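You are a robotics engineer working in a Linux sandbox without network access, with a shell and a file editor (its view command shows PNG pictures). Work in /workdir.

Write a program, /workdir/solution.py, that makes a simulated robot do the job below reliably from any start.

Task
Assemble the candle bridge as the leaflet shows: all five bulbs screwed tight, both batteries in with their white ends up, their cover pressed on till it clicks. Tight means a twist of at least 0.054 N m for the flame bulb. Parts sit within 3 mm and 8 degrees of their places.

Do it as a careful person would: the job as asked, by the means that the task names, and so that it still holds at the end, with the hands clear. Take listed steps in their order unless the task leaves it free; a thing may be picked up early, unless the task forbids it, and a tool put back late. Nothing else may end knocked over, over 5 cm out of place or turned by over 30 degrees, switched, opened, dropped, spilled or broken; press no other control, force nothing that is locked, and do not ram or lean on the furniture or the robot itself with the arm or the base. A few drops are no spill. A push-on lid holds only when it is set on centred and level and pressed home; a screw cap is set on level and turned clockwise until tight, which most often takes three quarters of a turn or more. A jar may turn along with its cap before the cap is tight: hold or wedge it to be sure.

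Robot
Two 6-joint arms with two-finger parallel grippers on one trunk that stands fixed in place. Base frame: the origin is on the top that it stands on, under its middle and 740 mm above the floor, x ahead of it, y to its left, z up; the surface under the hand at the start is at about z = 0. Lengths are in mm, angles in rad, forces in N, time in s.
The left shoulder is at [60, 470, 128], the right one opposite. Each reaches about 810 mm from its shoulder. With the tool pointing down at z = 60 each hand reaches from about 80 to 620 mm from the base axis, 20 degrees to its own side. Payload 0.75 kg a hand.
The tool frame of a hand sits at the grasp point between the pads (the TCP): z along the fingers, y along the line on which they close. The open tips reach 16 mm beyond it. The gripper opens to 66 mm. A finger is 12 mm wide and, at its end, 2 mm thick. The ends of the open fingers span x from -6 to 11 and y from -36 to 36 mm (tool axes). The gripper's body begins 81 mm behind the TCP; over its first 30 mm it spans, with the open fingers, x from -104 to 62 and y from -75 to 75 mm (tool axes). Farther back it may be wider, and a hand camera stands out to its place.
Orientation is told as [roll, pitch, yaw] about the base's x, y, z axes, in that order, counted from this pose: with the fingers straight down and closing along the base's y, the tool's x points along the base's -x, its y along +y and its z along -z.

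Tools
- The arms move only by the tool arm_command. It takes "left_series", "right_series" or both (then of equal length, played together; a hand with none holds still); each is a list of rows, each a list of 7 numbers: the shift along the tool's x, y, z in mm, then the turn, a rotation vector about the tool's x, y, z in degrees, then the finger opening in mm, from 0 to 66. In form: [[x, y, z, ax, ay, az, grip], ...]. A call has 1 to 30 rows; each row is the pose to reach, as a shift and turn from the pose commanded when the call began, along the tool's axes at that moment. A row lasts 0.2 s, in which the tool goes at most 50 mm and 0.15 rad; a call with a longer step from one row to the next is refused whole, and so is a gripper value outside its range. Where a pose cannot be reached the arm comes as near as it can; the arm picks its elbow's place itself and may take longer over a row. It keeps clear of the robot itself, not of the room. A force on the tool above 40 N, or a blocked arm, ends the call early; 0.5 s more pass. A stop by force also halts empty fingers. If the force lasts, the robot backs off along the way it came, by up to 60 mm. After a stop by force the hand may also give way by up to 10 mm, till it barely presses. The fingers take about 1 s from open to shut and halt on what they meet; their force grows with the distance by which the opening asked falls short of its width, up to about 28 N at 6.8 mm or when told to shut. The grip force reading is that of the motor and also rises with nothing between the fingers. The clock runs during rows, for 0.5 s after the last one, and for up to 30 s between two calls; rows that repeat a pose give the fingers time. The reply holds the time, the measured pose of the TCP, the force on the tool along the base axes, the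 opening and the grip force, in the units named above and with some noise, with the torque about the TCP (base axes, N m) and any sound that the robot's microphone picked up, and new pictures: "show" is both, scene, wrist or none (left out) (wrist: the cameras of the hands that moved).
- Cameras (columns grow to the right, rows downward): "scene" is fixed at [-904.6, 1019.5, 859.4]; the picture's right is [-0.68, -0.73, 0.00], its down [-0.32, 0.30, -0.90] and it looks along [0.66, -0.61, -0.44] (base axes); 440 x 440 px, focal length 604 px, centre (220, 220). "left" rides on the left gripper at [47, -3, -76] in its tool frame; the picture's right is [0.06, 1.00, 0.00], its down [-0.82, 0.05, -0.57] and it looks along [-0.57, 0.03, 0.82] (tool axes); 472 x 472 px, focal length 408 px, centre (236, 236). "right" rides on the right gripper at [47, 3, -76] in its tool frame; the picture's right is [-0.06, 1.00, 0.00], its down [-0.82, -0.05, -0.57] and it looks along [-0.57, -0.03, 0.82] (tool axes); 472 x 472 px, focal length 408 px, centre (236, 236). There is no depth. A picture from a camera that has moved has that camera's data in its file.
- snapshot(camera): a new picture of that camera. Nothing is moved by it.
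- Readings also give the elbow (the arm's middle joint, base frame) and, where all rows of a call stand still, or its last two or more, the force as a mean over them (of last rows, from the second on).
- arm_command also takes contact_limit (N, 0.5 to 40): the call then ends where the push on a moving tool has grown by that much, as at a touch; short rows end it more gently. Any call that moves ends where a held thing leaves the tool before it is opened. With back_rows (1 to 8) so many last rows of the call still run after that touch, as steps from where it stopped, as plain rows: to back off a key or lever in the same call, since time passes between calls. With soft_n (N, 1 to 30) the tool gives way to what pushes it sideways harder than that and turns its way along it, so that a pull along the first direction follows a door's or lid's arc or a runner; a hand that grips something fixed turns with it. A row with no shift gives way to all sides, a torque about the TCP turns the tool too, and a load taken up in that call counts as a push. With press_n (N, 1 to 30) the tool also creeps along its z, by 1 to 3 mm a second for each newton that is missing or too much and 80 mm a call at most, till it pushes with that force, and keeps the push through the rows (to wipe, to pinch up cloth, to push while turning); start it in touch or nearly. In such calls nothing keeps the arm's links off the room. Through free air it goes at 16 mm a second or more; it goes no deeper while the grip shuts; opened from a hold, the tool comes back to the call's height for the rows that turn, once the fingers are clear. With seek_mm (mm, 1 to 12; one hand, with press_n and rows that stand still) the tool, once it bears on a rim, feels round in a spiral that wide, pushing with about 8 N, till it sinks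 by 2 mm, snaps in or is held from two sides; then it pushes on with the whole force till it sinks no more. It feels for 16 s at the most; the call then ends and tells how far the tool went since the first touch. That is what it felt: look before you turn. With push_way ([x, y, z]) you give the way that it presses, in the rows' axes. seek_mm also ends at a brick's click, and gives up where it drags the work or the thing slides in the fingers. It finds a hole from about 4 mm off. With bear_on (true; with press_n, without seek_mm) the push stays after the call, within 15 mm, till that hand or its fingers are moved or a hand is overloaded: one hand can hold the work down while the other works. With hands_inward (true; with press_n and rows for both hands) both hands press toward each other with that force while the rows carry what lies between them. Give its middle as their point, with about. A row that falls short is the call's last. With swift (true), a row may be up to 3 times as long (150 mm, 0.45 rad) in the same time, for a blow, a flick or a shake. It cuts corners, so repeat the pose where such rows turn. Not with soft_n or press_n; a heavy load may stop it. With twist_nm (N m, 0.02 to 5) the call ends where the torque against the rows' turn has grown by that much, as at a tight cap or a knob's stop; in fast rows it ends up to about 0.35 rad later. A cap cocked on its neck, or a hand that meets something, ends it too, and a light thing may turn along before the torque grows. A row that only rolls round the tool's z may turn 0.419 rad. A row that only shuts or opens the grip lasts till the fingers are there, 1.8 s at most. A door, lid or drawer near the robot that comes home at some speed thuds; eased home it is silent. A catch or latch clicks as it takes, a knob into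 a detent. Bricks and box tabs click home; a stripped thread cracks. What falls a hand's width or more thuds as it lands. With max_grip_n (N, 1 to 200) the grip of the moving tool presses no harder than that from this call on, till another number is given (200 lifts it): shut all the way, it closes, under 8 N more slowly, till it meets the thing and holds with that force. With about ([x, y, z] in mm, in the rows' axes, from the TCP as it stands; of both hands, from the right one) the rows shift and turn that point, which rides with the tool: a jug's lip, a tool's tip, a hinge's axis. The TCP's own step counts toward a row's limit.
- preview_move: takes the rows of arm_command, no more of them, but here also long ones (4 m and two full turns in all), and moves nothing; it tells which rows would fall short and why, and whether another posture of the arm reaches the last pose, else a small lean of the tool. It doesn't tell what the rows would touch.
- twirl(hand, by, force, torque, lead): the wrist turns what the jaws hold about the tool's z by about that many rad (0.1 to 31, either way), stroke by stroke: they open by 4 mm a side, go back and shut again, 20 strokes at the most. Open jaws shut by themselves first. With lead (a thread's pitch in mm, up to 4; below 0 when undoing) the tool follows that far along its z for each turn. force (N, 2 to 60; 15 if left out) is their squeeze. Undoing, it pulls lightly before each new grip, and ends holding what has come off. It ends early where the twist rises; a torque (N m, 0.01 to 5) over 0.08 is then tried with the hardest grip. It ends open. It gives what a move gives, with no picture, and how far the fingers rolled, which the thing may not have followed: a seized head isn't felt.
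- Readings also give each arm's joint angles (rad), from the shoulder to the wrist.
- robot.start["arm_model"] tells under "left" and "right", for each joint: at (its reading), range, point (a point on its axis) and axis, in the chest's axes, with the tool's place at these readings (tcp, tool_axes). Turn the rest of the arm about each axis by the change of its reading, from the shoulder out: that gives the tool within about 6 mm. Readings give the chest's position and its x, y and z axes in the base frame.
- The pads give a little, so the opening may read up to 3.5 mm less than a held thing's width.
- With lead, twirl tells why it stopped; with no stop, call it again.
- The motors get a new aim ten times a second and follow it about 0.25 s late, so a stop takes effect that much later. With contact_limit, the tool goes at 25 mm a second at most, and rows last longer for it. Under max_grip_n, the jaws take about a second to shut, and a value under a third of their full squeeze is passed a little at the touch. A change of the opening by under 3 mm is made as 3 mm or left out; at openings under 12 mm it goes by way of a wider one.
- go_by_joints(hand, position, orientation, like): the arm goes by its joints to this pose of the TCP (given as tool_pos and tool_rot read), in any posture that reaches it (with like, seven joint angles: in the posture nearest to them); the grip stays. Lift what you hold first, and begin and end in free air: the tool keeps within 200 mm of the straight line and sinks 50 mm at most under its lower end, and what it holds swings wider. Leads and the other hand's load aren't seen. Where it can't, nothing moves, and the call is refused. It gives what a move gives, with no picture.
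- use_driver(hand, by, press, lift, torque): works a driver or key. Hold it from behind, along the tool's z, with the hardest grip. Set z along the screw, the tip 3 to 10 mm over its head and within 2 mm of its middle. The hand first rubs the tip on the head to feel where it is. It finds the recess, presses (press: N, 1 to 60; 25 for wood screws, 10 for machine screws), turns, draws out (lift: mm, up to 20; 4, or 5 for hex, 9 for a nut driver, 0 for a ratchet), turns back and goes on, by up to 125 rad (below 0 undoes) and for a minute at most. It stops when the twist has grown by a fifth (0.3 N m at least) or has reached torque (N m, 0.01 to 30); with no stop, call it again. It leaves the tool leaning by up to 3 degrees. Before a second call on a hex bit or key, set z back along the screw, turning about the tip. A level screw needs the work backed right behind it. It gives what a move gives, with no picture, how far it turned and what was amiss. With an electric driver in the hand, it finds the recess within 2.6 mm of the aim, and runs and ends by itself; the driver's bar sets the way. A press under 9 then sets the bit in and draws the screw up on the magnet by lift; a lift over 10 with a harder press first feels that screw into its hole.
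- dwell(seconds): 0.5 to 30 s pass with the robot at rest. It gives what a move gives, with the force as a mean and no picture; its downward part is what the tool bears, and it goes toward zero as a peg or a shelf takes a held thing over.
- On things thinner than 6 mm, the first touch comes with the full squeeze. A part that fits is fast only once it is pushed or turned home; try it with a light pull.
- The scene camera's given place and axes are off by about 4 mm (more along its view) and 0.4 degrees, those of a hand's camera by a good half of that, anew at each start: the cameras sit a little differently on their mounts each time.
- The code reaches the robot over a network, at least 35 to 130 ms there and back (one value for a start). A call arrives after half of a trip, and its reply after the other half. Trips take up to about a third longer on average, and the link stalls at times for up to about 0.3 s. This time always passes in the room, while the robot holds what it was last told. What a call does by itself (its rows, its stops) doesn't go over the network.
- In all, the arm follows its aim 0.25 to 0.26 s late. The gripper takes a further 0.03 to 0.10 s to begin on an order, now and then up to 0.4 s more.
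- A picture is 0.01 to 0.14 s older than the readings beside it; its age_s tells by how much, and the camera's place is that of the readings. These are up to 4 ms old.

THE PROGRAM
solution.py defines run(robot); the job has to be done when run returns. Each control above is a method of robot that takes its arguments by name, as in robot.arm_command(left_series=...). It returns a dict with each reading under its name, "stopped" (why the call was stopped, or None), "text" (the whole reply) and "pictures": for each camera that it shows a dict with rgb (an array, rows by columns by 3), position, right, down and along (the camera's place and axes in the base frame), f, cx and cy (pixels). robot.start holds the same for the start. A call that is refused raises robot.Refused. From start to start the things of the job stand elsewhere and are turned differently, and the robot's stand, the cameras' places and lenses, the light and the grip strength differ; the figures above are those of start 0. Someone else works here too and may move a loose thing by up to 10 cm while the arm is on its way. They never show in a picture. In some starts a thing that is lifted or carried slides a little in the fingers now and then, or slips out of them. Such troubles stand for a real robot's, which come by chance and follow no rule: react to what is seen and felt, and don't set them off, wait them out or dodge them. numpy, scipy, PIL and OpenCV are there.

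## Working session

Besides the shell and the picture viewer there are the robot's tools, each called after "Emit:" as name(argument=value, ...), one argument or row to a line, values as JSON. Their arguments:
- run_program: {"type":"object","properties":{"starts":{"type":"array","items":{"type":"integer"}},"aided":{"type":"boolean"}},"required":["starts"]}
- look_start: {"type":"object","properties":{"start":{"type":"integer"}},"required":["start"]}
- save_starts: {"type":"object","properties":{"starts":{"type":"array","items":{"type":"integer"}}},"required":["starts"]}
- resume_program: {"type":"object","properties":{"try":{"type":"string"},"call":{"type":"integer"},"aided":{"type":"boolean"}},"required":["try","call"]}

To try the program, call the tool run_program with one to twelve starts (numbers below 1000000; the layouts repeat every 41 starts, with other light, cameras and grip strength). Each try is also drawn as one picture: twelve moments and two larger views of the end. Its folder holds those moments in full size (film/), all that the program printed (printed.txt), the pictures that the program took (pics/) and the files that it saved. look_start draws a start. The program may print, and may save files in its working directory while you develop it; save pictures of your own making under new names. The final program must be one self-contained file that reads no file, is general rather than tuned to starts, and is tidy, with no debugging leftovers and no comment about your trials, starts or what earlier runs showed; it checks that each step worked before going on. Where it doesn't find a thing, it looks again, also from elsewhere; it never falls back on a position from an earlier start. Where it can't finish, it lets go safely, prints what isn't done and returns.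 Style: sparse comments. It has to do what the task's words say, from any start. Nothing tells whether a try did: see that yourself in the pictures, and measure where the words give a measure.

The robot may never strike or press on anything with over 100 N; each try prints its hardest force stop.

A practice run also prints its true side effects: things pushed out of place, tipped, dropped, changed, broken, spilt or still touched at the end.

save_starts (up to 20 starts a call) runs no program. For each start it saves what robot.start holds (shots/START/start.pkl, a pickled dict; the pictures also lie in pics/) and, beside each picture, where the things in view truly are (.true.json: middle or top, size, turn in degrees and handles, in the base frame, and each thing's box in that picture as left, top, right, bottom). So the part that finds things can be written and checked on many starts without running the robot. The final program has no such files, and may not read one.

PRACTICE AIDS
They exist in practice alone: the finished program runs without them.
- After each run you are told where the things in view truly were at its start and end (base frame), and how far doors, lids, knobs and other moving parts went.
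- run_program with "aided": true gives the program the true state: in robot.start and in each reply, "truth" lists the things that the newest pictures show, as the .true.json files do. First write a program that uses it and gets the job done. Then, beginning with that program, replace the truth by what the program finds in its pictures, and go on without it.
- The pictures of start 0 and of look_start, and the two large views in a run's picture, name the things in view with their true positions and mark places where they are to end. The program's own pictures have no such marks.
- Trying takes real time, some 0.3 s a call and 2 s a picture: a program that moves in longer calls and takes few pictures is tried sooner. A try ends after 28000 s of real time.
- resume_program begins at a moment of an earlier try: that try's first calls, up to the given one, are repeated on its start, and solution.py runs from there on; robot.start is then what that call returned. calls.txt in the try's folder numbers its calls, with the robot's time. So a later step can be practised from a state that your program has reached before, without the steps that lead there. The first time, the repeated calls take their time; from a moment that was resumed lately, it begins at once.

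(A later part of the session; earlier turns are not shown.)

```bash
cd /workdir && cat src/d_arm.py src/e_world.py
```

```text
# ------------------------------------------------------------------ motion

class Arm:
    """One arm, moved in true coordinates through its calibration."""

    def __init__(self, robot, side):
        self.robot, self.side = robot, side
        self.chain = Chain(side)
        self.calibrated = False
        self.tune(np.zeros(15))
        self.opening, self.heard, self.fault = 66., '', None
        self.held = self.hold = self.grasp = None
        self.read(robot.start)
        self.command, self.ways = self.q + lead(self.q, 0), np.zeros(6)

    def tune(self, errors):
        """Set the joints' offsets, the camera's misfit on its mount and the shoulder's shift."""
        s = self.chain.sign
        self.errors, self.offsets, self.base = errors, errors[:6], errors[12:]
        self.mount = pose((47.1, 2.8 * s, -75.9), rz(.0599 * s) @ ry(-.6129) @ rz(PI / 2)) @ pose(errors[6:9], rot(errors[9:12]))

    def read(self, reply):
        self.reply = reply
        q = np.delete(np.array(reply[self.side + '_joint angles'], float), 2)
        T = pose(reply[self.side + '_tool_pos'],
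                 Rotation.from_euler('xyz', reply[self.side + '_tool_rot']).as_matrix() @ hand_turn(0))
        weight = np.repeat([.006, 1.], 3)
        A = np.vstack([self.chain.jacobian(q) * weight[:, None], np.eye(6)])
        b = np.r_[difference(T, self.chain.forward(q)) * weight, np.zeros(6)]
        self.q = q + np.linalg.lstsq(A, b, rcond=None)[0]
        self.width = reply[self.side + '_grip_width']
        self.force = np.array(reply[self.side + '_force'], float)
        self.twist = reply[self.side + '_ft_torque'][2]
        if reply.get('heard'):
            log('HEARD', reply['heard'])
            self.heard += reply['heard']

    def tool_at(self, q):
        return shifted(self.chain.forward(q + self.offsets), self.base)

    @property
    def tool(self):
        return self.tool_at(self.q)

    def joints_for(self, T, near=None):
        q = self.chain.inverse(shifted(T, -self.base), near)
        if q is None:
            return None
        q = q - self.offsets
        return q if ((q >= LIMITS[:, 0]) & (q <= LIMITS[:, 1])).all() else None

    def berth(self, T, opening):
        """How far the fingers are from the arm's own foot; the robot keeps them some 110 mm off it."""
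        P = apply(T, np.vstack(pair(FINGER, opening) + pair(KNUCKLE, opening))) - self.chain.shoulder * [1, 1, 0]
        return norm(np.c_[P[:, :2], np.maximum(P[:, 2] - 45, 0)]).min()

    def send(self, commands, **options):
        """Play joint commands as rows; tells whether they all ran."""
        show = options.pop('show', 'none')
        todo = list(commands)
        while todo:
            start = self.chain.forward(self.command)
            rows, last, q = [], start, self.command
            while todo and len(rows) < 30:
                for share in (1, .5, .25, .1, .03):
                    aim = q + (todo[0] - q) * share
                    T = self.chain.forward(aim)
                    step = inv(last) @ T
                    turn = rotvec(step[:3, :3])
                    rolls = norm(turn[:2]) < 1e-6 and norm(step[:3, 3]) < 1e-6
                    if norm(step[:3, 3]) < 47 and norm(turn) < (.41 if rolls else .147):
                        break
                row = inv(start) @ T
                turn = rotvec(row[:3, :3])
                if norm(turn) > 2.6:
                    break
                rows.append([float(v) for v in np.r_[row[:3, 3], turn / DEG, self.opening].round(4)])
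                last, q = T, aim
                if share == 1:
                    todo.pop(0)
            try:
                reply = self.robot.arm_command(**{self.side + '_series': rows}, show='none' if todo else show, **options)
            except self.robot.Refused as refusal:
                raise Trouble(str(refusal)) from refusal
            self.read(reply)
            self.command = q
            self.fault = reply['stopped'] or next((key for key in reply if 'out of reach' in key), None)
            if self.fault:
                log('STOP', self.side, self.fault, reply.get(self.fault), self.force)
                self.command = self.q + lead(self.q, 0)
                return False
        return True

    def follow(self, path, learn=1., rest=0, **options):
        """Take the joints along a path, one point a row. A share of the error that is left corrects later moves."""
        path = np.array(path)
        padded = np.vstack([self.q, self.q, path, path[-1]])
        ways = np.clip((padded[3:] - padded[:-3]) / (np.array([.03, .15, .12, .05, .05, .05]) * DEG), -1, 1)
        commands = [q + lead(q, way) for q, way in zip(path, ways)]
        preload = self.q + lead(self.q, ways[0])
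        if abs(preload - self.command).max() > .3 * DEG:
            commands.insert(0, preload)
        for way in ways:
            self.ways = np.where(abs(way) == 1, way, self.ways)
        if not self.send(commands + commands[-1:] * rest, **options):
            raise Trouble(self.fault)
        self.command = self.command - learn * np.clip(path[-1] - self.q, -.04, .04) * abs(ways[-1])

    def relax(self, **options):
        """Stop pushing and stay where the hand is."""
        self.send([self.q + lead(self.q, 0)], **options)

    def pushing(self, q, force):
        """The command with which the hand, blocked at q, pushes straight down with this force."""
        torques = self.chain.jacobian(q)[2] * -force
        return q + lead(q, np.clip(torques / 500, -1, 1)) + torques / STIFFNESS

    def line(self, A, B, step=6., near=None):
        """Joint path along a straight line, or None if a part of it is out of reach."""
        d = difference(B, A)
        n = int(max(norm(d[:3]) / step, norm(d[3:]) / min(.12, step / 100))) + 1
        path = [self.q if near is None else near]
        for s in np.arange(1, n + 1) / n:
            path.append(self.joints_for(pose(A[:3, 3] + s * d[:3], rot(s * d[3:]) @ A[:3, :3]), path[-1]))
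            if path[-1] is None:
                return None
        return path[1:]

    def move(self, T, step=6., learn=.5, rest=1, **options):
        path = self.line(self.tool, T, step)
        if path is None:
            raise Trouble('out of reach')
        self.follow(path, learn, rest, **options)

    def nudge(self, T, tip, step=2., learn=.7, **options):
        """A short move that is exact at this point of the tool: where the wrist can make up for them, the heavy joints do not turn back."""
        J = self.chain.jacobian(self.q + self.offsets)
        J[:3] += np.cross(J[3:].T, self.tool[:3, :3] @ tip).T
        error = difference(T @ pose(tip), self.tool @ pose(tip))
        weight, heavy = np.array([10, 10, 2, 60, 60, 60]), self.ways * [1, 1, 1, 0, 0, 0]
        A, b = np.vstack([J * weight[:, None], np.diag([60, 60, 10, 1, 1, 1])]), np.r_[error * weight, np.zeros(6)]
        change = lsq_linear(A, b, (np.where(heavy > 0, 0, -np.inf), np.where(heavy < 0, 0, np.inf)), 'bvls').x
        left = J @ change - error
        if left[2] > 1.2 or left[2] < -4 or norm(left[3:]) > 1.2 * DEG:
            change = np.linalg.lstsq(A, b, rcond=None)[0]
        moving = abs(change) > .02 * DEG
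        self.ways = np.where(moving, np.sign(change), self.ways)
        n, goal = int(norm(error[:3]) / step) + 1, self.q + change
        commands = [q + lead(q, self.ways * moving) for q in self.q + np.r_[1:n + 1, n][:, None] / n * change]
        if not self.send(commands, **options):
            raise Trouble(self.fault)
        self.command = self.command - learn * np.clip(goal - self.q, -.04, .04) * moving
        return difference(self.tool @ pose(tip), T @ pose(tip))

    def roll(self, turn, **options):
        """Turn the last joint alone; above 0 is clockwise, seen from behind the hand."""
        n = int(abs(turn) / .35) + 1
        if not self.send([self.command + np.eye(6)[5] * self.chain.sign * turn * k / n for k in range(1, n + 1)], **options):
            raise Trouble(self.fault)

    def paced(self, points, step=38.):
        """Rows along a chain of joint points, easing in and out."""
        points = np.array([self.q] + list(points))
        poses = [self.chain.forward(q) for q in points]
        gaps = np.array([difference(b, a) for a, b in zip(poses, poses[1:])])
        cost = np.r_[0, np.cumsum(np.maximum(norm(gaps[:, :3]) / step, norm(gaps[:, 3:]) / .138) + 1e-6)]
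        n = int(np.ceil(cost[-1] + 1.2))
        pace = np.ones(n)
        pace[0], pace[-1] = .5, .3
        at = np.cumsum(pace) / pace.sum() * cost[-1]
        return np.array([np.interp(at, cost, column) for column in points.T]).T

    def grip(self, opening, force=None, **options):
        self.opening = float(opening)
        if force:
            options['max_grip_n'] = force
        self.send([self.command], **options)

    def picture(self):
        if self.side not in self.reply.get('pictures', {}):
            self.send([self.command], show='wrist')
        return Picture(self, self.reply['pictures'][self.side])


ERRORS = np.r_[np.array([.7, .4, .5, 2.2, 1.4, 3.]) * DEG, 1.4, 1.4, 2.4, np.full(3, .2 * DEG), 3.3, 3., 1.3]


def fit_fingers(pictures):
    """Where the tool lies in the camera's frame, from the outlines of the open fingers."""
    arm = pictures[0].arm
    views = [(picture, arm.mount, np.zeros_like(picture.hidden)) for picture in pictures]
    fit = Fit(lambda eye: fingers_body(pictures[0].width), pose(), views, [2, 2, 2, .002, .002, .002],
              (25, 20, 16, 12, 9, 6, 4, 2.5, 2.5))
    fit.tool = inv(arm.mount) @ fit.pose
    return fit


def calibrate(sightings, fingers):
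    """Tune the arms so that their sightings of the bridge agree. Gives the bridge's pose and the worst misfit."""
    arms = list(fingers)
    middle = pose((0, 0, 50))
    scale = np.array([.3, .3, .4, .0015, .0015, .0015])
    weights = {arm: np.linalg.cholesky(fit.information * (fit.score > .6) / 20 + 1e-9 * np.eye(6)).T
               for arm, fit in fingers.items()}

    def misfit(z):
        for arm, errors in zip(arms, z[3:].reshape(-1, 15)):
            arm.tune(errors * ERRORS)
        bridge = pose((z[0], z[1], 0), rz(z[2])) @ middle
        return np.concatenate([difference(picture.camera @ seen @ middle, bridge) / scale for picture, seen in sightings]
                              + [weights[arm] @ difference(arm.mount @ fingers[arm].tool, pose()) for arm in arms] + [z[3:]])

    first = sightings[0][0].camera @ sightings[0][1]
    z = np.concatenate([first[:2, 3], [heading(first[:, 0])]] + [arm.errors / ERRORS for arm in arms])
    z = least_squares(misfit, z, loss='soft_l1', f_scale=3).x
    return pose((z[0], z[1], 0), rz(z[2])), abs(misfit(z)[:6 * len(sightings)]).max()


# ------------------------------------------------------------------- world

@functools.cache
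def part_points(part):
    return surface(part.solids, 2.5)


@functools.cache
def bridge_points():
    posts = [s for k in range(5) for s in post(k, STEP_TOP[k])[:2]]
    return np.vstack([surface(PLATE[:1] + STEPS, 4.), surface(HOLDER + posts, 3.)])


class Thing:
    """A part and where it was last seen."""

    def __init__(self, part, T, score=1., views=()):
        self.part, self.pose, self.score, self.views = part, T, score, list(views)

    @property
    def at(self):
        return self.pose[:3, 3]


class World:
    """What is known of the table."""

    def __init__(self):
        self.bridge = self.leaflet = None
        self.boards, self.things, self.seated = [], [], {}
        self.leads, self.failures, self.bridge_lost = [], [], False
        unknown = [(box((400, 420), (-300, 300), (0, 60)), 'white'), (box((520, 540), (-300, 300), (60, 265)), 'white')]
        self.fixed = np.vstack([surface(TRUNK + KEEP_OUT, 12.), surface([(np.vstack([P for P, _ in unknown]), 'white')], 15.)])

    def furnish(self, boards, leaflet):
        self.boards, self.leaflet = boards, leaflet
        corners = np.array([(-1, -1, 1), (1, -1, 1), (1, 1, 1), (-1, 1, 1)]) * [BOARD_X, BOARD_Y, 3]
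        rim = np.linspace(corners, np.roll(corners, 1, 0), 100).reshape(-1, 3)
        self.fixed = np.vstack([surface(TRUNK + KEEP_OUT, 12.), apply(leaflet, surface(LEAFLET, 9.))]
                               + [apply(T, np.vstack([surface(body, 3.), rim])) for T, body in boards])

    def body(self, eye):
        return bridge_body(eye, self.seated)

    def proud(self, slot):
        return self.seated[slot][2, 3] - slot.pose[2, 3]

    def lose(self, thing):
        if thing in self.things:
            self.things.remove(thing)
            self.leads.append((thing.part, thing.at))

    def missing(self, part):
        return max(sum(slot.part is part for slot in SLOTS) - sum(kind is part for kind, _ in self.placed()), 0)

    def floor(self, P, margin=0.):
        level = np.zeros(np.shape(P)[:-1])
        for T, _ in self.boards:
            level[(abs(apply(inv(T), P)[..., :2]) < [BOARD_X + margin, BOARD_Y + margin]).all(-1)] = BOARD_TOP
        return level

    def support(self, at):
        """The height of the table, board or bridge at this place."""
        local = apply(inv(self.bridge), at)[:2]
        tops = [P[:, 2].max() for P, _ in PLATE[:1] + STEPS if (abs(local - P[:, :2].mean(0)) < np.ptp(P[:, :2], axis=0) / 2).all()]
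        return max(tops, default=self.floor(np.array([at]))[0])

    def placed(self, without=None):
        """Kind and pose of all parts, loose or seated."""
        return ([(thing.part, thing.pose) for thing in self.things if thing is not without]
                + [(slot.part, self.bridge @ T) for slot, T in self.seated.items() if slot is not without])

    def obstacles(self, without=None, bridge=True):
        clouds = [self.fixed] + [apply(thing.pose, part_points(thing.part)) for thing in self.things if thing is not without]
        if bridge and self.bridge is not None:
            clouds += [apply(self.bridge @ T, part_points(slot.part)) for slot, T in self.seated.items() if slot is not without]
            clouds.append(apply(self.bridge, bridge_points()))
        return np.vstack(clouds)


class Gauge:
    """Measures how near the hand, with what it holds, comes to the obstacles and to the floor."""

    def __init__(self, world, cloud, opening, load=()):
        solids = list(load) + ([] if opening is None else pair(FINGER, opening) + pair(KNUCKLE, opening) + PALM)
        self.world, self.cloud = world, self.prepared(cloud)
        self.corners = np.vstack(solids)
        self.centres = np.array([(P.min(0) + P.max(0)) / 2 for P in solids])
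        self.radii = np.array([norm(P - centre).max() + 40 for P, centre in zip(solids, self.centres)])
        faces = [np.vstack([ConvexHull(P).equations, np.c_[np.eye(3), -P.max(0)], np.c_[-np.eye(3), P.min(0)]]) for P in solids]
        self.faces = [np.unique(E.round(4), axis=0) for E in faces]

    @staticmethod
    def prepared(cloud):
        return np.ascontiguousarray(np.c_[cloud, np.ones(len(cloud)), (cloud ** 2).sum(1)].T, np.float32)

    def gap(self, T, cloud=None):
        cloud = self.cloud if cloud is None else self.prepared(cloud)
        centres, back = apply(T, self.centres), inv(T)
        spheres = np.c_[-2 * centres, (centres ** 2).sum(1) - self.radii ** 2, np.ones(len(centres))]
        gap = 40.
        for faces, near in zip(self.faces, np.float32(spheres) @ cloud < 0):
            near = np.flatnonzero(near)
            if len(near):
                gap = min(gap, (np.float32(faces @ back) @ cloud[:4].take(near, 1)).max(0).min())
        return gap

    def height(self, T):
        P = apply(T, self.corners)
        return (P[:, 2] - self.world.floor(P, 4)).min()

    def room(self, T):
        return min(self.gap(T), self.height(T))


def plan_hop(arm, start, goal, gauge):
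    """The freest way up, across and down between two joint points, and how much room it has to spare."""
    ends = [arm.tool_at(start), arm.tool_at(goal)]
    rooms = [gauge.room(T) for T in ends]

    def lifted(q, level, pull):
        T = arm.tool_at(q)
        inward = unit((arm.chain.shoulder - T[:3, 3]) * [1, 1, 0])
        return arm.joints_for(shifted(T, UP * max(level - T[2, 3], 0) + pull * inward), q)

    def worst(points):
        least = np.inf
            for s in np.linspace(0, 1, int(abs(b - a).max() / .04) + 2)[1:]:
                T = arm.tool_at(a + (b - a) * s)
                need = min([22.] + [room - 1 + .25 * norm(T[:3, 3] - end[:3, 3]) for room, end in zip(rooms, ends)])
                least = min(least, gauge.room(T) - need)
                if least < best[0]:
                    return least
        return least

    best = (-np.inf, [])
    low = min(T[2, 3] for T in ends)
    for rise, pull in sorted(itertools.product((0, 40, 80, 120, 170, 220), (0, 50, 120, -70)), key=lambda w: w[0] + 1.5 * abs(w[1])):
        tops = [lifted(q, low + rise, pull) for q in (start, goal)]
        if all(q is not None for q in tops):
            steps = [lifted(q, min(low + rise, T[2, 3] + 30), 0) for q, T in zip((start, goal), ends)]
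            points = [q for q in (start, steps[0], tops[0], tops[1], steps[1], goal) if q is not None]
            slack = worst(points)
            if slack > best[0]:
                best = (slack, points)
            if slack >= 0:
                break
    return best


def plan_route(arm, goal, gauge):
    """Joint points from where the arm is to the goal, if need be by way of a place high in the open."""
    start = np.clip(arm.q, LIMITS[:, 0] + .01, LIMITS[:, 1] - .01)
    slack, points = plan_hop(arm, start, goal, gauge)
    for (x, y), roll in itertools.product(((270, 90), (250, 200), (290, 370)), (goal[5], start[5])):
        if slack < -3:
            hub = np.r_[arm.joints_for(pose((x, -arm.chain.sign * y, 240), hand_turn(-arm.chain.sign)))[:5], roll]
            hops = plan_hop(arm, start, hub, gauge), plan_hop(arm, hub, goal, gauge)
            if min(hops[0][0], hops[1][0], gauge.room(arm.tool_at(hub)) - 22) > slack:
                slack, points = min(hops[0][0], hops[1][0]), hops[0][1] + hops[1][1]
    if slack < -12:
        raise Trouble('no free way for the arm')
    return [a + (b - a) * s for a, b in zip(points, points[1:]) for s in np.arange(1, 7) / 6]


def plan_view(arm, gauge, target, distance, yaw=0., tilt=0., roll=0., margin=20.):
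    """Joints for the free view of the target that is nearest to the one wished for; yaw counts from the arm's own way."""
    radial = heading(np.asarray(target) - arm.chain.shoulder)
    changes = itertools.product((0, .3, -.3, .6, -.6, 1, -1, 1.5, -1.5, 2.2, -2.2), (0, -.15, .15, -.3, .3, -.5, .5, -.8), (0, 25, -25, 55, -55, 95, -95, 150))
    for turn, lean, back in sorted(changes, key=lambda c: abs(c[0]) + 2.5 * abs(c[1]) + abs(c[2]) / 70):
        R = hand_turn(radial + yaw + turn, tilt + lean, roll)
        T = pose(target - R @ (arm.mount[:3, 2] * (distance + back) + arm.mount[:3, 3]), R)
        q = arm.joints_for(T)
        if q is not None and distance + back > 125 and -.6 < tilt + lean < .9 and gauge.room(T) >= margin:
            return q
    raise Trouble('no free view')
```

```bash
cd /workdir && cat src/e_xfind.py src/e_zplan.py
```

```text
# ----------------------------------------------------------- finding parts

def may_hide(P, eye, point):
    """Whether a solid may stand between the eye and a point."""
    near = np.clip(point, P.min(0), P.max(0))
    return (eye - near) @ (point - near) <= 0


def cover_of(picture, world, without=None, point=None, margin=2, open_to=None):
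    """The pixels that known things take up, but for those of one colour; given a point, only things that may hide it count."""
    camera = picture.camera
    bodies = [(pose(), TRUNK), (world.leaflet, LEAFLET), (world.bridge, bridge_body(apply(inv(world.bridge), camera[:3, 3])))]
    solids = []
    for T, body in bodies + [(T, part.solids) for part, T in world.placed(without)]:
        if point is not None:
            ends = apply(inv(T), [camera[:3, 3], point])
            body = [(P, colour) for P, colour in body if may_hide(P, *ends)]
        solids += moved(inv(camera) @ T, body)
    taken = np.array([False] + [colour != open_to for _, colour in solids])[picture.paint(solids)[0]]
    return picture.hidden | grown(taken, margin)


def filling(picture, body, T, hidden):
    """How well the colours inside a body's outline agree with it, and over how many pixels."""
    solids = seen_from(picture.camera, body, T)
    labels = picture.paint(solids)[0] * ~hidden
    likes = np.concatenate([[]] + [picture.like(name)[labels == k] for k, (_, name) in enumerate(solids, 1) if name in picture.odds])
    return likes.sum(), len(likes)


def rest(world, part, at, R):
    """The pose in which a part that is turned by R rests at this place."""
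    return pose((at[0], at[1], world.support(at) - (part.points @ R[2]).min()), R)


def level(world, part, T):
    """The nearest pose in which the part stands or lies flat."""
    axis = T[:3, 2]
    flat = UP * np.sign(axis[2]) if abs(axis[2]) > .7 else unit(axis * [1, 1, 0])
    return rest(world, part, T[:3, 3], swing(axis, flat) @ T[:3, :3])


def postures(part, way):
    """The turns in which a part may lie about if it looks long in this direction."""
    turns = [rz(way)]
    if part is COVER:
        turns += [rz(way) @ rot(a * EX) for a in (PI / 2, -PI / 2, PI)]
    else:
        turns += [rz(way) @ ry(a) for a in ((PI / 2,) if part.reversible else (PI / 2, -PI / 2))]
    return turns + [ry(PI)] * (part is BATTERY)


def patches(picture, part, hidden):
    """Pixel lists of the unexplained patches that have this part's colour and about its size."""
    area = cv2.morphologyEx(np.uint8((picture.odds[part.mark] > 200) & ~hidden), cv2.MORPH_OPEN, np.ones((4, 4)))
    count, blobs = cv2.connectedComponents(cv2.morphologyEx(area, cv2.MORPH_CLOSE, np.ones((3, 3))))
    for k in range(1, count):
        uv = np.argwhere(blobs == k)[:, ::-1]
        at = picture.ground(uv.mean(0), 20)
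        depth = apply(inv(picture.camera), at)[2]
        size = len(uv) * (depth / picture.f) ** 2 / (4 * part.reach * max(part.half, part.radius))
        if .15 < size < 2.6 and -60 < at[0] < 640 and abs(at[1]) < 585 and depth < 520:
            yield uv


def guesses_at(picture, world, part, uv):
    P = picture.ground(uv[::3], part.radius)
    way = heading(np.linalg.eigh(np.cov(P[:, :2].T))[1][:, 1])
    for R in postures(part, way):
        middle = np.vstack([Q for Q, name in part.solids if name == part.mark]).mean(0) @ R.T
        lift = middle[2] - (part.points @ R[2]).min()
        places = {z: picture.ground(uv.mean(0), z + lift) - middle for z in (*STEP_TOP[2:], PLATE_TOP, BOARD_TOP, 0)}
        yield rest(world, part, places[min(places, key=lambda z: abs(world.support(places[z]) - z))], R)


def locate(world, part, T, pictures, without=None, reaches=(10, 7, 4, 2.5, 2.5), loose=1.):
    """Fit a resting part to the nearest pictures that show it. The score covers outline and colour."""
    views = []
    for picture in sorted(pictures, key=lambda p: norm(p.camera[:3, 3] - T[:3, 3])):
        uv, seen = picture.sees(T[:3, 3])
        if seen and len(views) < 5:
            hidden = cover_of(picture, world, without, T[:3, 3])
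            if not pick(hidden, uv):
                views.append((picture, picture.camera, hidden))
    flat = level(world, part, T)
    fits = [Fit(part.body, flat, views, [6 * loose, 6 * loose, 1.2] + [.005 if abs(flat[2, 2]) > .99 else .04] * 2 + [.2], reaches)]
    if part in (COLLAR, COVER):
        fits.append(Fit(part.body, T, views, [6 * loose, 6 * loose, 4, .2, .2, .2], reaches))
        fits[-1].score -= .04
    fit = max(fits, key=lambda f: f.score)
    fills = np.array([filling(picture, part.body, fit.pose, hidden) for picture, _, hidden in views] + [(0, 1)]).sum(0)
    fit.score *= min(fills[0] / fills[1] / .8, 1)
    fit.views = [picture for picture, _, _ in views if filling(picture, part.body, fit.pose, picture.hidden)[0] > 50]
    return fit


def discover(world, pictures, fresh=None, on_bridge=None):
    """Add the parts that these pictures show and that are not known yet. One kind may be sought on the bridge, too."""
    parts = [part for part in PARTS if any(slot.part is part and slot not in world.seated for slot in SLOTS)]
    for least in (.62, .45):
        for picture in pictures if fresh is None else fresh:
            hidden = cover_of(picture, world, margin=5)
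            for part in parts:
                for uv in patches(picture, part, cover_of(picture, world, margin=5, open_to='red') if part is on_bridge else hidden):
                    fits = [locate(world, part, T, pictures) for T in guesses_at(picture, world, part, uv)]
                    fit = max(fits, key=lambda f: f.score)
                    clash = any(norm(T[:3, 3] - fit.pose[:3, 3]) < .8 * min(part.radius, part.half) + .8 * min(other.radius, other.half)
                                for other, T in world.placed())
                    if fit.score > least and fit.count > 30 and not clash:
                        world.things.append(Thing(part, fit.pose, fit.score, fit.views))


# --------------------------------------------------------- choosing grasps

# Where along its axis a part is held, and how far the fingertips reach past that point.
HOLDS = {BATTERY: ((18, 6), (17, 4), (15, 2.3)), COVER: ((4, 9), (2, 5)), COLLAR: ((0, 4.2), (0, 2.5)),
         SLEEVE: ((12, 11), (10, 5.5), (6, 3)), BULB: ((-2, 9), (-2, 4), (-1, 2.3))}
SQUEEZE = {BATTERY: 20, COVER: 28, COLLAR: 20, SLEEVE: 14, BULB: 20}
LEANS = np.array([0, 10, 20, 30, 38, 45, 52, 62, 75, 90, 105, 120, 135]) * DEG
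SPINS = np.arange(24) * 15 * DEG
STANDOFF, BULB_OPENING, DETOUR = 55., 32., 100.


class Grasp:
    """A way to hold a part, but for the spin about the part's axis."""

    def __init__(self, part, lean, hold, lengthwise=False):
        self.lean = lean
        height, depth = HOLDS[part][hold]
        self.width = 2 * (part.reach if lengthwise else part.radius)
        self.spins = SPINS if part.round else np.array([0, PI]) + lengthwise * PI / 2
        R = hand_turn(0, lean)
        self.pose = pose(UP * height * (abs(lean) < 1.3) - R @ [0 if part is BULB and not lean else PAD_X, 0, TIP - depth], R)
        self.cost = 3 * abs(lean) + .6 * hold + .5 * lengthwise + 4 * (part is BULB and lean != 0)

    def at(self, spin):
        return pose(R=rz(spin)) @ self.pose

    def opening(self, slack):
        return min(self.width + slack, 66)


@functools.cache
def grasps(part):
    found = [Grasp(part, lean, hold, lengthwise) for lean in np.r_[LEANS, -LEANS[1:]]
             for hold in range(len(HOLDS[part])) for lengthwise in {False, not part.round}]
    return sorted(found, key=lambda grasp: grasp.cost)


def backed(T, distance):
    return shifted(T, -distance * T[:3, 2])


def strain(arm, T):
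    """How awkward a pose is for the arm."""
    q = arm.joints_for(T)
    if q is None:
        return np.inf
    margin = np.minimum(q - LIMITS[:, 0], LIMITS[:, 1] - q)
    if margin.min() < .05:
        return np.inf
    return 12 * (np.maximum([.2, .2, .75, .3, .3, .4] - margin, 0) ** 2).sum() + .15 * abs(q[5]) + .3 * abs(q[3])


class Site:
    """A place where a part is taken up or put down. Rates the hand's poses there."""

    def __init__(self, world, arm, T, without=None, rise=None):
        self.world, self.arm, self.pose, self.rise = world, arm, T, rise
        cloud = world.obstacles(without)
        self.cloud = cloud[norm(cloud - T[:3, 3]) < 340]
        self.gauges, self.rated = {}, {}

    def gauge(self, opening):
        if opening not in self.gauges:
            self.gauges[opening] = Gauge(self.world, self.cloud, opening)
        return self.gauges[opening]

    def risk(self, T, opening):
        """The cost of a pose that is near the arm's foot, or like one that has failed."""
        berth = np.inf
        if norm((T[:3, 3] - self.arm.chain.shoulder)[:2]) < 240:
            berth = min(self.arm.berth(T, opening), self.arm.berth(backed(T, STANDOFF), 66))
        likeness = [1 - norm(((T - P) * [1.2, 1.2, 1.2, .015]).ravel()) for P in self.world.failures]
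        return max(128 - berth, 0) / 5 + 3 * sum(max(like, 0) for like in likeness)

    def rate(self, T, opening, limit, least=1.2):
        if T[2, 2] > -.53 or abs(T[2, 1]) > .55:
            return np.inf
        if self.rise is None:
            way = [backed(T, 20), backed(T, STANDOFF), raised(T, 25)]
        else:
            way = [raised(T, self.rise / 2), raised(T, self.rise)]
        gauge, cost, gap, extra = self.gauge(opening), 0, 40, self.risk(T, opening)
        for P in [T] + way:
            cost = max(cost, extra + strain(self.arm, P))
            if cost + 9 / gap >= limit or (P is T and gauge.height(T) < 2 * least - 1.2):
                return np.inf
            gap = min(gap, gauge.gap(P))
            if gap <= least:
                return np.inf
        return cost + 9 / gap

    def best(self, grasp):
        """Cost, spin and finger opening of the best use of this grasp here."""
        if grasp not in self.rated:
            best = (np.inf, None, None)
            for slack, extra in ((14, 0), (7, 1.)) if self.rise is None else ((6, 0),):
                for spin in grasp.spins:
                    cost = extra + self.rate(self.pose @ grasp.at(spin), grasp.opening(slack), best[0] - extra)
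                    if cost < best[0]:
                        best = (cost, spin, grasp.opening(slack))
            self.rated[grasp] = best
        return self.rated[grasp]


class Seat(Site):
    """A slot of the bridge; there the hand's camera should also have the bridge in view."""

    def __init__(self, world, arm, slot):
        super().__init__(world, arm, world.bridge @ slot.pose, None, slot.entry + 10)
        self.marks = apply(world.bridge, bridge_points()[::40])

    def rate(self, T, opening, limit, least=1.2):
        X = apply(inv(raised(T, self.rise) @ self.arm.mount), self.marks)
        blindness = 5 * max(1 - (abs(X[:, :2]).max(1) < .55 * X[:, 2]).mean() / .1, 0)
        return blindness + super().rate(T, opening, limit - blindness, least)


def framings(part, T):
    """The equivalent poses of a part from which its grasps are reckoned."""
    R = T[:3, :3]
    if part.round and abs(R[2, 2]) < .95:
        x = unit(UP - R[2, 2] * R[:, 2])
        R = np.c_[x, np.cross(R[:, 2], x), R[:, 2]]
    turns = [R, R @ ry(PI)] if part.reversible else [R]
    return [pose(T[:3, 3], R) for R in turns if R[2, 2] > -.5 or not part.reversible]


class Plan:
    """One arm's way to take a part from where it is to a target site."""

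    def __init__(self, cost=np.inf, thing=None, start=None, grasp=None, spin=None, opening=None, target=None):
        self.cost, self.thing, self.start, self.grasp = cost, thing, start, grasp
        self.spin, self.opening, self.target = spin, opening, target


def sources(world, thing, arms, T):
    return [Site(world, arm, framed, thing) for arm in arms for framed in framings(thing.part, T)]


def plan_transfer(thing, origins, targets, limit=np.inf):
    """The cheapest plan from one of these sites to one of those, or None."""
    best = Plan(limit)
    for source, target in itertools.product(origins, targets):
        for grasp in grasps(thing.part) if source.arm is target.arm else ():
            if grasp.cost < best.cost and grasp.cost + source.best(grasp)[0] < best.cost:
                rating, spin, opening = source.best(grasp)
                cost = grasp.cost + rating + target.best(grasp)[0]
                if cost < best.cost:
                    best = Plan(cost, thing, source.pose, grasp, spin, opening, target)
    return best if best.target else None


def free_spots(world, thing, arm):
    """Level places with room round them, the handiest for this arm first."""
    cloud = world.obstacles(thing)
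    spots = np.array(list(itertools.product(np.arange(90., 520, 15), np.arange(-500., 501, 15), [0])))
    spots = spots[world.floor(spots, 32) == world.floor(spots, -32)]
    room = np.minimum(cKDTree(cloud[cloud[:, 2] < 120, :2]).query(spots[:, :2])[0], 545 - abs(spots[:, 1]))
    reach = norm(spots[:, :2] - arm.chain.shoulder[:2])
    cost = abs(reach - 370) / 40 + 300 / np.maximum(room, 1) + 9 * (room < 42)
    chosen = []
    for k in np.argsort(cost):
        if room[k] > 34 and len(chosen) < 5 and all(norm(spots[k] - spot) > 90 for spot in chosen):
            chosen.append(spots[k])
    return chosen


def resting_sites(world, thing, arm, aslant=False):
    """Sites at which this arm could put the part down, spot by spot. Set down aslant, it is left to tip over."""
    part = thing.part
    for spot in free_spots(world, thing, arm):
        radial = heading(spot - arm.chain.shoulder)
        turns = [R for way in np.arange(4) * PI / 4 for R in postures(part, radial + way)
                 if R[2, 2] > -.5 and (R[2, 2] < .5 or (part is not BULB and not (part.round and way)))]
        turns = [rz(radial + way) @ ry(50 * DEG) for way in SPINS[::3]] if aslant else [R for R in turns if part is not COLLAR or R[2, 2] > .5]
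        yield [Site(world, arm, rest(world, part, spot, R), thing, 25) for R in turns]


def plan_staging(world, thing, arms, targets, limit=np.inf):
    """A plan to put the part down in a free place, if possible so that it can be taken straight to a target from there."""
    best = None
    for arm in arms:
        origins = sources(world, thing, [arm], thing.pose)
        if any(origin.best(grasp)[0] < np.inf for grasp in grasps(thing.part) for origin in origins):
            for sites in resting_sites(world, thing, arm):
                for site in sites:
                    first = plan_transfer(thing, origins, [site], 2 * limit)
                    if first:
                        second = plan_transfer(thing, sources(world, thing, arms, site.pose), targets, limit - first.cost / 2)
                        cost = first.cost / 2 + (second.cost if second else DETOUR)
                        if cost < limit:
                            best, limit = first, cost
                if best and limit < DETOUR:
                    return best
    return best


def plan_strokes(world, arm, slot):
    """The tool's pose upright over a bulb at the start of a stroke, the stroke's length, and the arm's strain."""
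    at = apply(world.bridge, slot.pose[:3, 3]) + UP * 6.5
    q = arm.joints_for(pose(at, hand_turn(heading(at - arm.chain.shoulder))))
    if q is None:
        return None, 0, np.inf
    gauge = Gauge(world, world.obstacles(slot), BULB_OPENING)
    poses = [arm.tool_at(np.r_[q[:5], arm.chain.sign * roll]) for roll in np.arange(-2.7, 2.71, .15)]
    runs = [list(run) for free, run in itertools.groupby(poses, lambda T: gauge.gap(T) > 1.5) if free]
    run = max(runs, key=len, default=[])
    if len(run) < 8:
        return None, 0, np.inf
    return run[0], .15 * (len(run) - 1), strain(arm, arm.tool_at(q))


# ------------------------------------------------------- moving the bridge

OVER_POSTS = 85.
BRIDGE_LOAD = [PLATE[0][0], np.vstack([P for P, _ in STEPS]), np.vstack([P for P, _ in HOLDER]),
               np.vstack([P for k in range(5) for P, _ in post(k, STEP_TOP[k])])]


def awkwardness(bridge):
    """How hard it is for the hands to reach all places of a bridge that stands like this."""
    posts = apply(bridge, np.c_[POST_X, np.full(5, POST_Y), np.zeros(5)])
    far = [norm(posts[:, :2] - (60, side)).max() for side in (470, -470)]
    return max(far[0] - 560, 0) / 10 + max(far[1] - 530, 0) / 4 + max(160 - norm(posts).min(), 0) / 4


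def stands(bridge):
    """Poses to which the bridge may be moved, the best first."""
    def cost(T):
        return awkwardness(T) + .6 * abs(wrap(heading(T[:, 0]) - heading(bridge[:, 0]))) + norm(T[:3, 3] - bridge[:3, 3]) / 200

    choices = itertools.product((255, 245, 268, 232, 282), (-40, -25, -55, -10, -70, 5, -85), (15, 5, 25, -5, 35), (0, PI))
    return sorted((pose((x, y, 0), rz(turn * DEG + flip)) @ pose((0, -POST_Y, 0)) for x, y, turn, flip in choices), key=cost)


def bridge_grips():
    for lean, step in ((0, 2), (.12, 2), (-.12, 2), (.24, 2), (-.24, 2)):
        for yaw in (0, PI):
            R = hand_turn(yaw, lean)
            yield pose((POST_X[step], POST_Y, STEP_TOP[step] - 5) - R @ [PAD_X, 0, 0], R)


def plan_haul(world, arms):
    """Arm, grip and way of the bridge to a good stand, as low over the table as the things round it allow."""
    cloud, start = world.obstacles(bridge=False), world.bridge
    hull = Gauge(world, cloud[norm(cloud - (280, 0, 0)) < 420], None, BRIDGE_LOAD)
    hand = Gauge(world, cloud, 66)
    around = Gauge(world, world.obstacles(), 66)
    holds = [(strain(arm, raised(start @ G, OVER_POSTS)) + 12 * norm(G[:2, 2]), arm, G) for G in bridge_grips() for arm in arms
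             if min(around.gap(raised(start @ G, z)) for z in (0, 40, 80)) > 1.2]
    holds = [(arm, G) for cost, arm, G in sorted(holds, key=lambda hold: hold[0]) if cost < np.inf]
    loose = [(thing.part, thing.pose) for thing in world.things]
    tight = min(hull.gap(raised(start, 5)), 7) - 1

    def way(goal, height, via):
        turn = wrap(heading(goal[:, 0]) - heading(start[:, 0]))
        middle = (start[:3, 3] + goal[:3, 3]) / 2 if via is None else np.r_[via, 0]
        keys = [np.r_[start[:2, 3], height, 0], np.r_[middle[:2], height, turn / 2 * (via is None)],
                np.r_[middle[:2], height, turn / (1 + (via is None))], np.r_[goal[:2, 3], height, turn]]
        keys = [np.r_[start[:3, 3], 0]] + keys
        points = [a + (b - a) * s for a, b in zip(keys, keys[1:])
                  for s in np.linspace(0, 1, int(max(norm((b - a)[:3]) / 12, abs(b - a)[3] / .07)) + 2)[1:] if abs(b - a).max() > 1e-6]
        return [pose(p[:3], rz(p[3]) @ start[:3, :3]) for p in points]

    goals = [T for T in stands(start) if hull.gap(T) > 8 and not world.floor(apply(T, BRIDGE_LOAD[0]), 6).any()
             and all(hull.gap(T, apply(P, part.points)) > 30 for part, P in loose)][:12]
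    for height in (6, 16, 32, 50, 72):
        for goal, via in itertools.product(goals, (None, (265, -30), (265, 30), (240, -20), (290, -20), (265, -70))):
            path = way(goal, height, via)
            if all(hull.gap(T) > tight and hull.height(T) > 2 for T in path if T[2, 3] >= height):
                for arm, G in holds:
                    joints = [arm.joints_for(T @ G) for T in path + [raised(goal, OVER_POSTS + 5)]]
                    if (all(q is not None for q in joints) and abs(np.diff(joints, axis=0)).max() < .6
                            and min(hand.gap(T @ G) for T in path) > 8):
                        return arm, G, path, goal
    raise Trouble('there is no way to move the bridge')
```

```bash
cd /workdir && cat src/f_survey.py src/h_build.py src/rec.py src/x_all.py
```

```text
# ------------------------------------------------------------------ survey

SWEEP = (130, 170), (300, 170), (480, 200), (520, 400), (350, 340), (330, 480), (190, 370)


class Surveyor:
    """Moves the hands about in free air and finds out where things are."""

    def __init__(self, robot):
        self.robot, self.world = robot, World()
        self.arms = [Arm(robot, side) for side in ('left', 'right')]
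        self.recent, self.done, self.trouble = [], [], None
        self.searches = self.hauls = 0
        self.worker = self.arms[1]

    def gauge(self, arm, opening=None, without=None):
        load = [] if arm.held is None else [apply(arm.hold, arm.held.part.points)]
        return Gauge(self.world, self.world.obstacles(without), arm.width if opening is None else opening, load)

    def travel(self, arm, q, **options):
        if q is None:
            raise Trouble('out of reach')
        arm.follow(arm.paced(plan_route(arm, q, self.gauge(arm))), **options)

    def park(self, arm):
        q = arm.joints_for(pose((270, -arm.chain.sign * 370, 230), hand_turn(0)))
        if abs(q - arm.q).max() > .1:
            self.travel(arm, q)

    def take_turn(self, arm):
        for other in self.arms:
            if other is not arm:
                self.park(other)

    def look(self, arm, target, distance, *way, **options):
        self.take_turn(arm)
        self.travel(arm, plan_view(arm, self.gauge(arm), np.array(target, float), distance, *way, **options), rest=1, show='wrist')
        return arm.picture()

    def sight_bridge(self, picture):
        """The bridge's pose in the camera's frame, or None."""
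        guesses = match_bridge(picture, self.world.body, None, np.arange(24) * 15 * DEG)[:5]
        if self.world.bridge is not None:
            guesses = match_bridge(picture, self.world.body, self.world.bridge, (0, -.1, .1))[:1] + guesses
        for guess in guesses:
            fit = Fit(self.world.body, guess, [view_of(picture)], [40, 40, 20, .1, .1, .3], (20, 16, 12, 9, 6, 4, 2.5, 2.5), step=4)
            if fit.score > .68 and fit.count > 150:
                return inv(picture.camera) @ fit.pose
        return None

    def search_bridge(self, arm):
        for x, y in ((280, -15), (340, 70), (340, -100), (200, 70), (200, -100), (420, 0)):
            picture = self.look(arm, (x, y, 30), 380, 0, .1, margin=40)
            seen = self.sight_bridge(picture)
            if seen is not None:
                return picture, seen
        raise Trouble('the bridge was not found')

    def calibrate(self):
        """Look at the bridge from many sides with each hand. Gives the pictures."""
        for _ in range(3):
            sightings, fingers = [], {}
            for arm in self.arms:
                sightings.append(self.search_bridge(arm))
                fingers[arm] = fit_fingers([sightings[-1][0]])
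                self.world.bridge = calibrate(sightings, fingers)[0]
                for way in ((300, -1.6, .3, .15), (260, -.9, -.35, -.1), (320, -.3, .55, .1), (250, .3, .1, -.2),
                            (300, .9, -.35, .15), (280, 1.6, .4, -.1)):
                    picture = self.look(arm, apply(self.world.bridge, (0, 0, 50)), *way, margin=30)
                    seen = self.sight_bridge(picture)
                    if seen is not None:
                        sightings.append((picture, seen))
                        self.world.bridge = calibrate(sightings, fingers)[0]
                fingers[arm] = fit_fingers([picture for picture, _ in sightings if picture.arm is arm])
                arm.calibrated = True
            self.world.bridge, worst = calibrate(sightings, fingers)
            log('calibration', len(sightings), worst, [f.score for f in fingers.values()], self.world.bridge[:2, 3])
            if worst < 8 and len(sightings) >= 11:
                return [picture for picture, _ in sightings]
        raise Trouble('the views of the bridge do not agree')

    def sweep(self, arm, yaw=0.):
        """Pictures of all of this arm's side of the table."""
        return [self.look(arm, (x, -arm.chain.sign * y, 10), 310, yaw, .15, margin=35) for x, y in SWEEP]

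    def find_furniture(self, pictures):
        def refine(solids, T):
            return Fit(lambda eye: solids, T, [view_of(p) for p in pictures if norm(p.camera[:3, 3] - T[:3, 3]) < 500],
                       [5, 5, .01, 1e-4, 1e-4, .03], (16, 12, 9, 6, 4, 3), step=6).pose

        boards = []
        for sign, extras in ((1, PEGS), (-1, RACKS)):
            T = find_on_ground(pictures, ('wood', 'rack'), (-BOARD_X, BOARD_X), (-BOARD_Y, BOARD_Y), lambda P: P[..., 1] * sign > 0)
            boards.append((refine([SLAB] + extras, T), extras))
        T = find_on_ground(pictures, ('white', 'red', 'dark'), (0, 90), (-210, 210), lambda P: (abs(P[..., 0] - 490) < 130) & (abs(P[..., 1]) < 200))
        self.world.furnish(boards, refine(LEAFLET, T))


# ----------------------------------------------------------------- the job

class Builder(Handler):
    """Works through the leaflet and copes with what goes wrong."""

    def survey(self):
        pictures = self.calibrate()
        for arm in self.arms[::-1]:
            pictures += self.sweep(arm)
        self.find_furniture(pictures)
        discover(self.world, pictures)
        for thing in self.world.things:
            log('thing', thing.part.name, thing.at, 'up %.2f' % thing.pose[2, 2], thing.score)

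    def nearest_arm(self, place):
        return self.arms[int(place[1] < 0)]

    def scan(self, part, place, distance=310, yaw=0., tilt=.3):
        with contextlib.suppress(Trouble):
            picture = self.look(self.nearest_arm(place), (place[0], place[1], 10), distance, yaw, tilt, margin=30)
            self.check(picture, part)
            self.recent = self.recent[-3:] + [picture]

    def follow_leads(self):
        """Look round the places where parts went missing; one that was lost over its slot may have fallen into it."""
        world = self.world
        while world.leads:
            part, place = world.leads.pop()
            log('lead', part.name, place)
            self.recent = []
            for yaw, distance in ((0, 310), (1.2, 340), (-1.2, 340), (.4, 420)):
                if world.missing(part):
                    self.scan(part, place, distance, yaw)
            for slot in SLOTS:
                below = norm((apply(world.bridge, slot.pose[:3, 3]) - place)[:2]) < 22
                if below and slot.part is part and part is not COVER and slot not in world.seated and world.missing(part):
                    height = self.measure(self.nearest_arm(place), slot)
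                    if height is not None and height < THREAD + 2:
                        world.seated[slot] = raised(slot.pose, height)
        self.recent = []

    def search(self, part):
        """Look over the whole table till one more part of this kind is known."""
        missing, yaw = self.world.missing(part), (.7, -.7, 0, 1.4, -1.4)[self.searches % 5]
        self.searches += 1
        log('search', part.name, yaw)
        sides = (1, -1) if part in (COLLAR, SLEEVE) else (-1, 1)
        for side, (x, y) in itertools.product(sides, SWEEP + ((40, 260), (110, 40), (280, 30), (430, 40), (600, 300))):
            if self.world.missing(part) >= missing:
                self.scan(part, (x, side * y), 310, yaw * side, .2)
        self.recent = []

    def find_bridge(self):
        world = self.world
        for yaw, arm in itertools.product((0, 1, -1), self.arms[::-1]):
            picture = self.look(arm, apply(world.bridge, (0, 0, 50)), 360, yaw, .15, margin=40)
            seen = self.sight_bridge(picture)
            if seen is not None:
                T = picture.camera @ seen
                world.bridge, world.bridge_lost = pose(T[:3, 3] * [1, 1, 0], rz(heading(T[:, 0]))), False
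                log('bridge found', T[:3, 3], heading(T[:, 0]) / DEG)
                return
        raise Trouble('the bridge was not found')

    def withdraw(self, arm):
        """Take the hand up into free air, letting go first of anything but a loose part."""
        if arm.held is not None and abs(arm.width + 1.2 - arm.grasp.width) > 5:
            self.world.leads.append((arm.held.part, arm.tool[:3, 3]))
            arm.held = None
        if arm.held is None and arm.opening == 0:
            arm.relax()
            arm.grip(min(arm.width + 10, 66))
        outward = unit((arm.tool[:3, 3] - arm.chain.shoulder) * [1, 1, 0])
        for way, rise in itertools.product((UP, UP + outward / 2), (90, 60, 40, 20)):
            with contextlib.suppress(Trouble):
                if arm.tool[2, 3] < 200:
                    arm.move(shifted(arm.tool, way * rise), 8)
                break

    def put_away(self, arm):
        """Put what the hand holds down in a free place."""
        for aslant in (False, True) if arm.held is not None else ():
            for sites in resting_sites(self.world, arm.held, arm, aslant):
                site = min(sites, key=lambda s: s.best(arm.grasp)[0])
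                if site.best(arm.grasp)[0] < np.inf:
                    return self.lay_down(site)

    def tidy_up(self):
        """Bring the hands and the knowledge of the table back in order."""
        for arm in self.arms:
            self.withdraw(arm)
        if self.world.bridge_lost:
            self.find_bridge()
        else:
            for arm in self.arms:
                self.put_away(arm)
        self.follow_leads()

    def choose(self, slot):
        """A plan that fills the slot, or else one that prepares for it."""
        world = self.world
        targets = [Seat(world, arm, slot) for arm in self.arms]
        things = [thing for thing in world.things if thing.part is slot.part]
        in_the_way = [thing for thing in things if (abs(apply(inv(world.bridge), thing.at)[:2] - (0, POST_Y)) < (225, 115)).all()]
        for group in (in_the_way, things):
            best = None
            for thing in group:
                best = plan_transfer(thing, sources(world, thing, self.arms, thing.pose), targets, best.cost if best else np.inf) or best
            for thing in group if best is None else [best.thing] * int(best.cost > 15):
                plan = plan_staging(world, thing, self.arms, targets, best.cost if best else np.inf)
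                if plan:
                    return plan, False
            if best:
                return best, True
        if not things or world.missing(slot.part):
            self.search(slot.part)
        else:
            world.lose(things[0])
        raise Trouble('no %s can be taken' % slot.part.name)

    def place(self, arm, slot):
        """Put the held part in its slot and let go."""
        T = self.insert(arm, slot)
        if slot.part is COVER:
            self.press(arm, T)
        elif slot.part is not BULB:
            self.lower(arm, slot, T)
        self.world.seated[slot], arm.held = raised(slot.pose, THREAD * (slot.part is BULB)), None
        if slot.part is BULB:
            self.start_thread(arm, slot)
        self.release(arm, 35 * (slot.part is not BULB or arm.grasp.lean != 0))

    def fit(self, slot):
        """Take one step toward filling the slot; tells whether it is done."""
        if slot not in self.world.seated:
            if self.worker.held is None:
                plan, direct = self.choose(slot)
                self.worker = plan.target.arm
                self.pick(plan)
                if not direct:
                    self.lay_down(plan.target)
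                    return False
            self.place(self.worker, slot)
        if slot.part is BULB:
            self.worker = self.screw(self.worker, slot)
        height = self.inspect(self.worker, slot)
        if height > SEATED and slot.part not in (COVER, BULB):
            self.reseat(self.worker, slot, height)
            self.inspect(self.worker, slot)
        return True

    def persist(self, step, tries):
        """Repeat a step till it tells that it is done, putting things in order after each mishap."""
        for _ in range(tries):
            try:
                if self.trouble:
                    self.tidy_up()
                self.trouble = None
                if step() is not False:
                    return
            except Trouble as trouble:
                log('TROUBLE', trouble, _tb.extract_tb(trouble.__traceback__)[-1].name)
                self.trouble = trouble
        raise self.trouble or Trouble('no headway')

    def assemble(self):
        world = self.world
        if world.bridge is None:  #DEV
            self.persist(self.survey, 2)  #DEDENT
        self.done = list(world.seated)  #DEV
        for slot in SLOTS:
            if slot in self.done: continue  #DEV
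            checkpoint(self, self.robot)
            log('SLOT', SLOTS.index(slot), slot.part.name)
            if awkwardness(world.bridge) > 4.5 and self.hauls < 6 and not any(other.part is BULB for other in world.seated):
                with contextlib.suppress(Trouble):
                    self.persist(self.haul, 3)
            self.persist(lambda: self.fit(slot), 14)
            self.done.append(slot)

    def finish(self):
        """Let go of everything and take the hands clear."""
        for step in (self.withdraw, self.put_away, self.park):
            for arm in self.arms:
                with contextlib.suppress(Trouble):
                    step(arm)


def run(robot):
    builder = Builder(robot)
    if STATE: restore(builder, robot)  #DEV
    try:
        builder.assemble()
    except Trouble as trouble:
        print('Stopped: %s.' % trouble)
    finally:
        builder.finish()
        left = collections.Counter(slot.part.name for slot in SLOTS if slot not in builder.done)
        print('Not fitted: %s.' % ', '.join('%s (%d)' % item for item in left.items()) if left else 'The candle bridge is assembled.')


import pickle as _pickle, time as _time, traceback as _tb
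class Recorder:
    def __init__(s, robot):
        s._r = robot; s.start = robot.start; s.Refused = robot.Refused; s.log = [('start', {}, robot.start)]; s.states = {}; s.first = 0
    def __getattr__(s, name):
        def call(**kw):
            try: o = getattr(s._r, name)(**kw)
            except s.Refused as e:
                s.log.append((name, kw, str(e))); raise
            s.log.append((name, kw, o)); return o
        return call
    def save(s):
        _pickle.dump(s.log, open('log.pkl', 'wb')); _pickle.dump(s.states, open('states.pkl', 'wb'))
np.set_printoptions(precision=2, suppress=True, linewidth=170)
def log(*a):
    with open('dbg.txt', 'a') as f:
        print(*[round(float(x), 2) if isinstance(x, (float, np.floating)) else x for x in a], file=f)
def session(robot, fn):
    robot = Recorder(robot); t = _time.time()
    try: fn(robot)
    except Exception: log(_tb.format_exc()); print(_tb.format_exc().splitlines()[-1])
    finally: robot.save(); log('real', _time.time() - t, 'cpu', _time.process_time())
def checkpoint(s, robot):
    w = s.world; n = len(robot.log) - 1 + robot.first
    st = dict(arms=[(a.errors, a.command, a.opening, a.held and PARTS.index(a.held.part), a.hold) for a in s.arms], bridge=w.bridge, boards=w.boards, leaflet=w.leaflet,
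              things=[(PARTS.index(t.part), t.pose) for t in w.things], seated={SLOTS.index(k): T for k, T in w.seated.items()}, call=n)
    robot.states[n] = st; log('CHECKPOINT', n)
def restore(s, robot):
    import base64
    st = _pickle.loads(base64.b64decode(STATE)); w = s.world; robot.first = st['call']
    for a, (e, c, o, held, hold) in zip(s.arms, st['arms']):
        a.tune(e); a.calibrated = True; a.ways = np.ones(6); a.command, a.opening, a.hold = c, o, hold
        a.held = None if held is None else Thing(PARTS[held], pose())
    w.bridge = st['bridge']; w.furnish(st['boards'], st['leaflet'])
    w.things = [Thing(PARTS[k], T) for k, T in st['things']]; w.seated = {SLOTS[k]: T for k, T in st['seated'].items()}
_peeks = []
def peek(cond, name, p, solids, hidden=None):
    if not cond or len(_peeks) > 60: return
    im = p.rgb[:, :, ::-1].astype(np.uint8).copy()
    X, u, n, own, other = p.contour(solids, p.hidden if hidden is None else hidden, 3)
    if len(u):
        sh, cl = p.edges(u, n, own, other, 2.5)
        for a, e, c in zip(u, sh, cl): cv2.circle(im, tuple(np.int32(a * 16)), 10, (0, 255, 0) if abs(e) < .8 and c > .15 else (255, 0, 255), -1, 16, 4)
    _peeks.append(name); f = 'peek_%02d_%s.png' % (len(_peeks), name); cv2.imwrite(f, im); log('      peek', f)
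_run = run
def run(robot): session(robot, _run)
```

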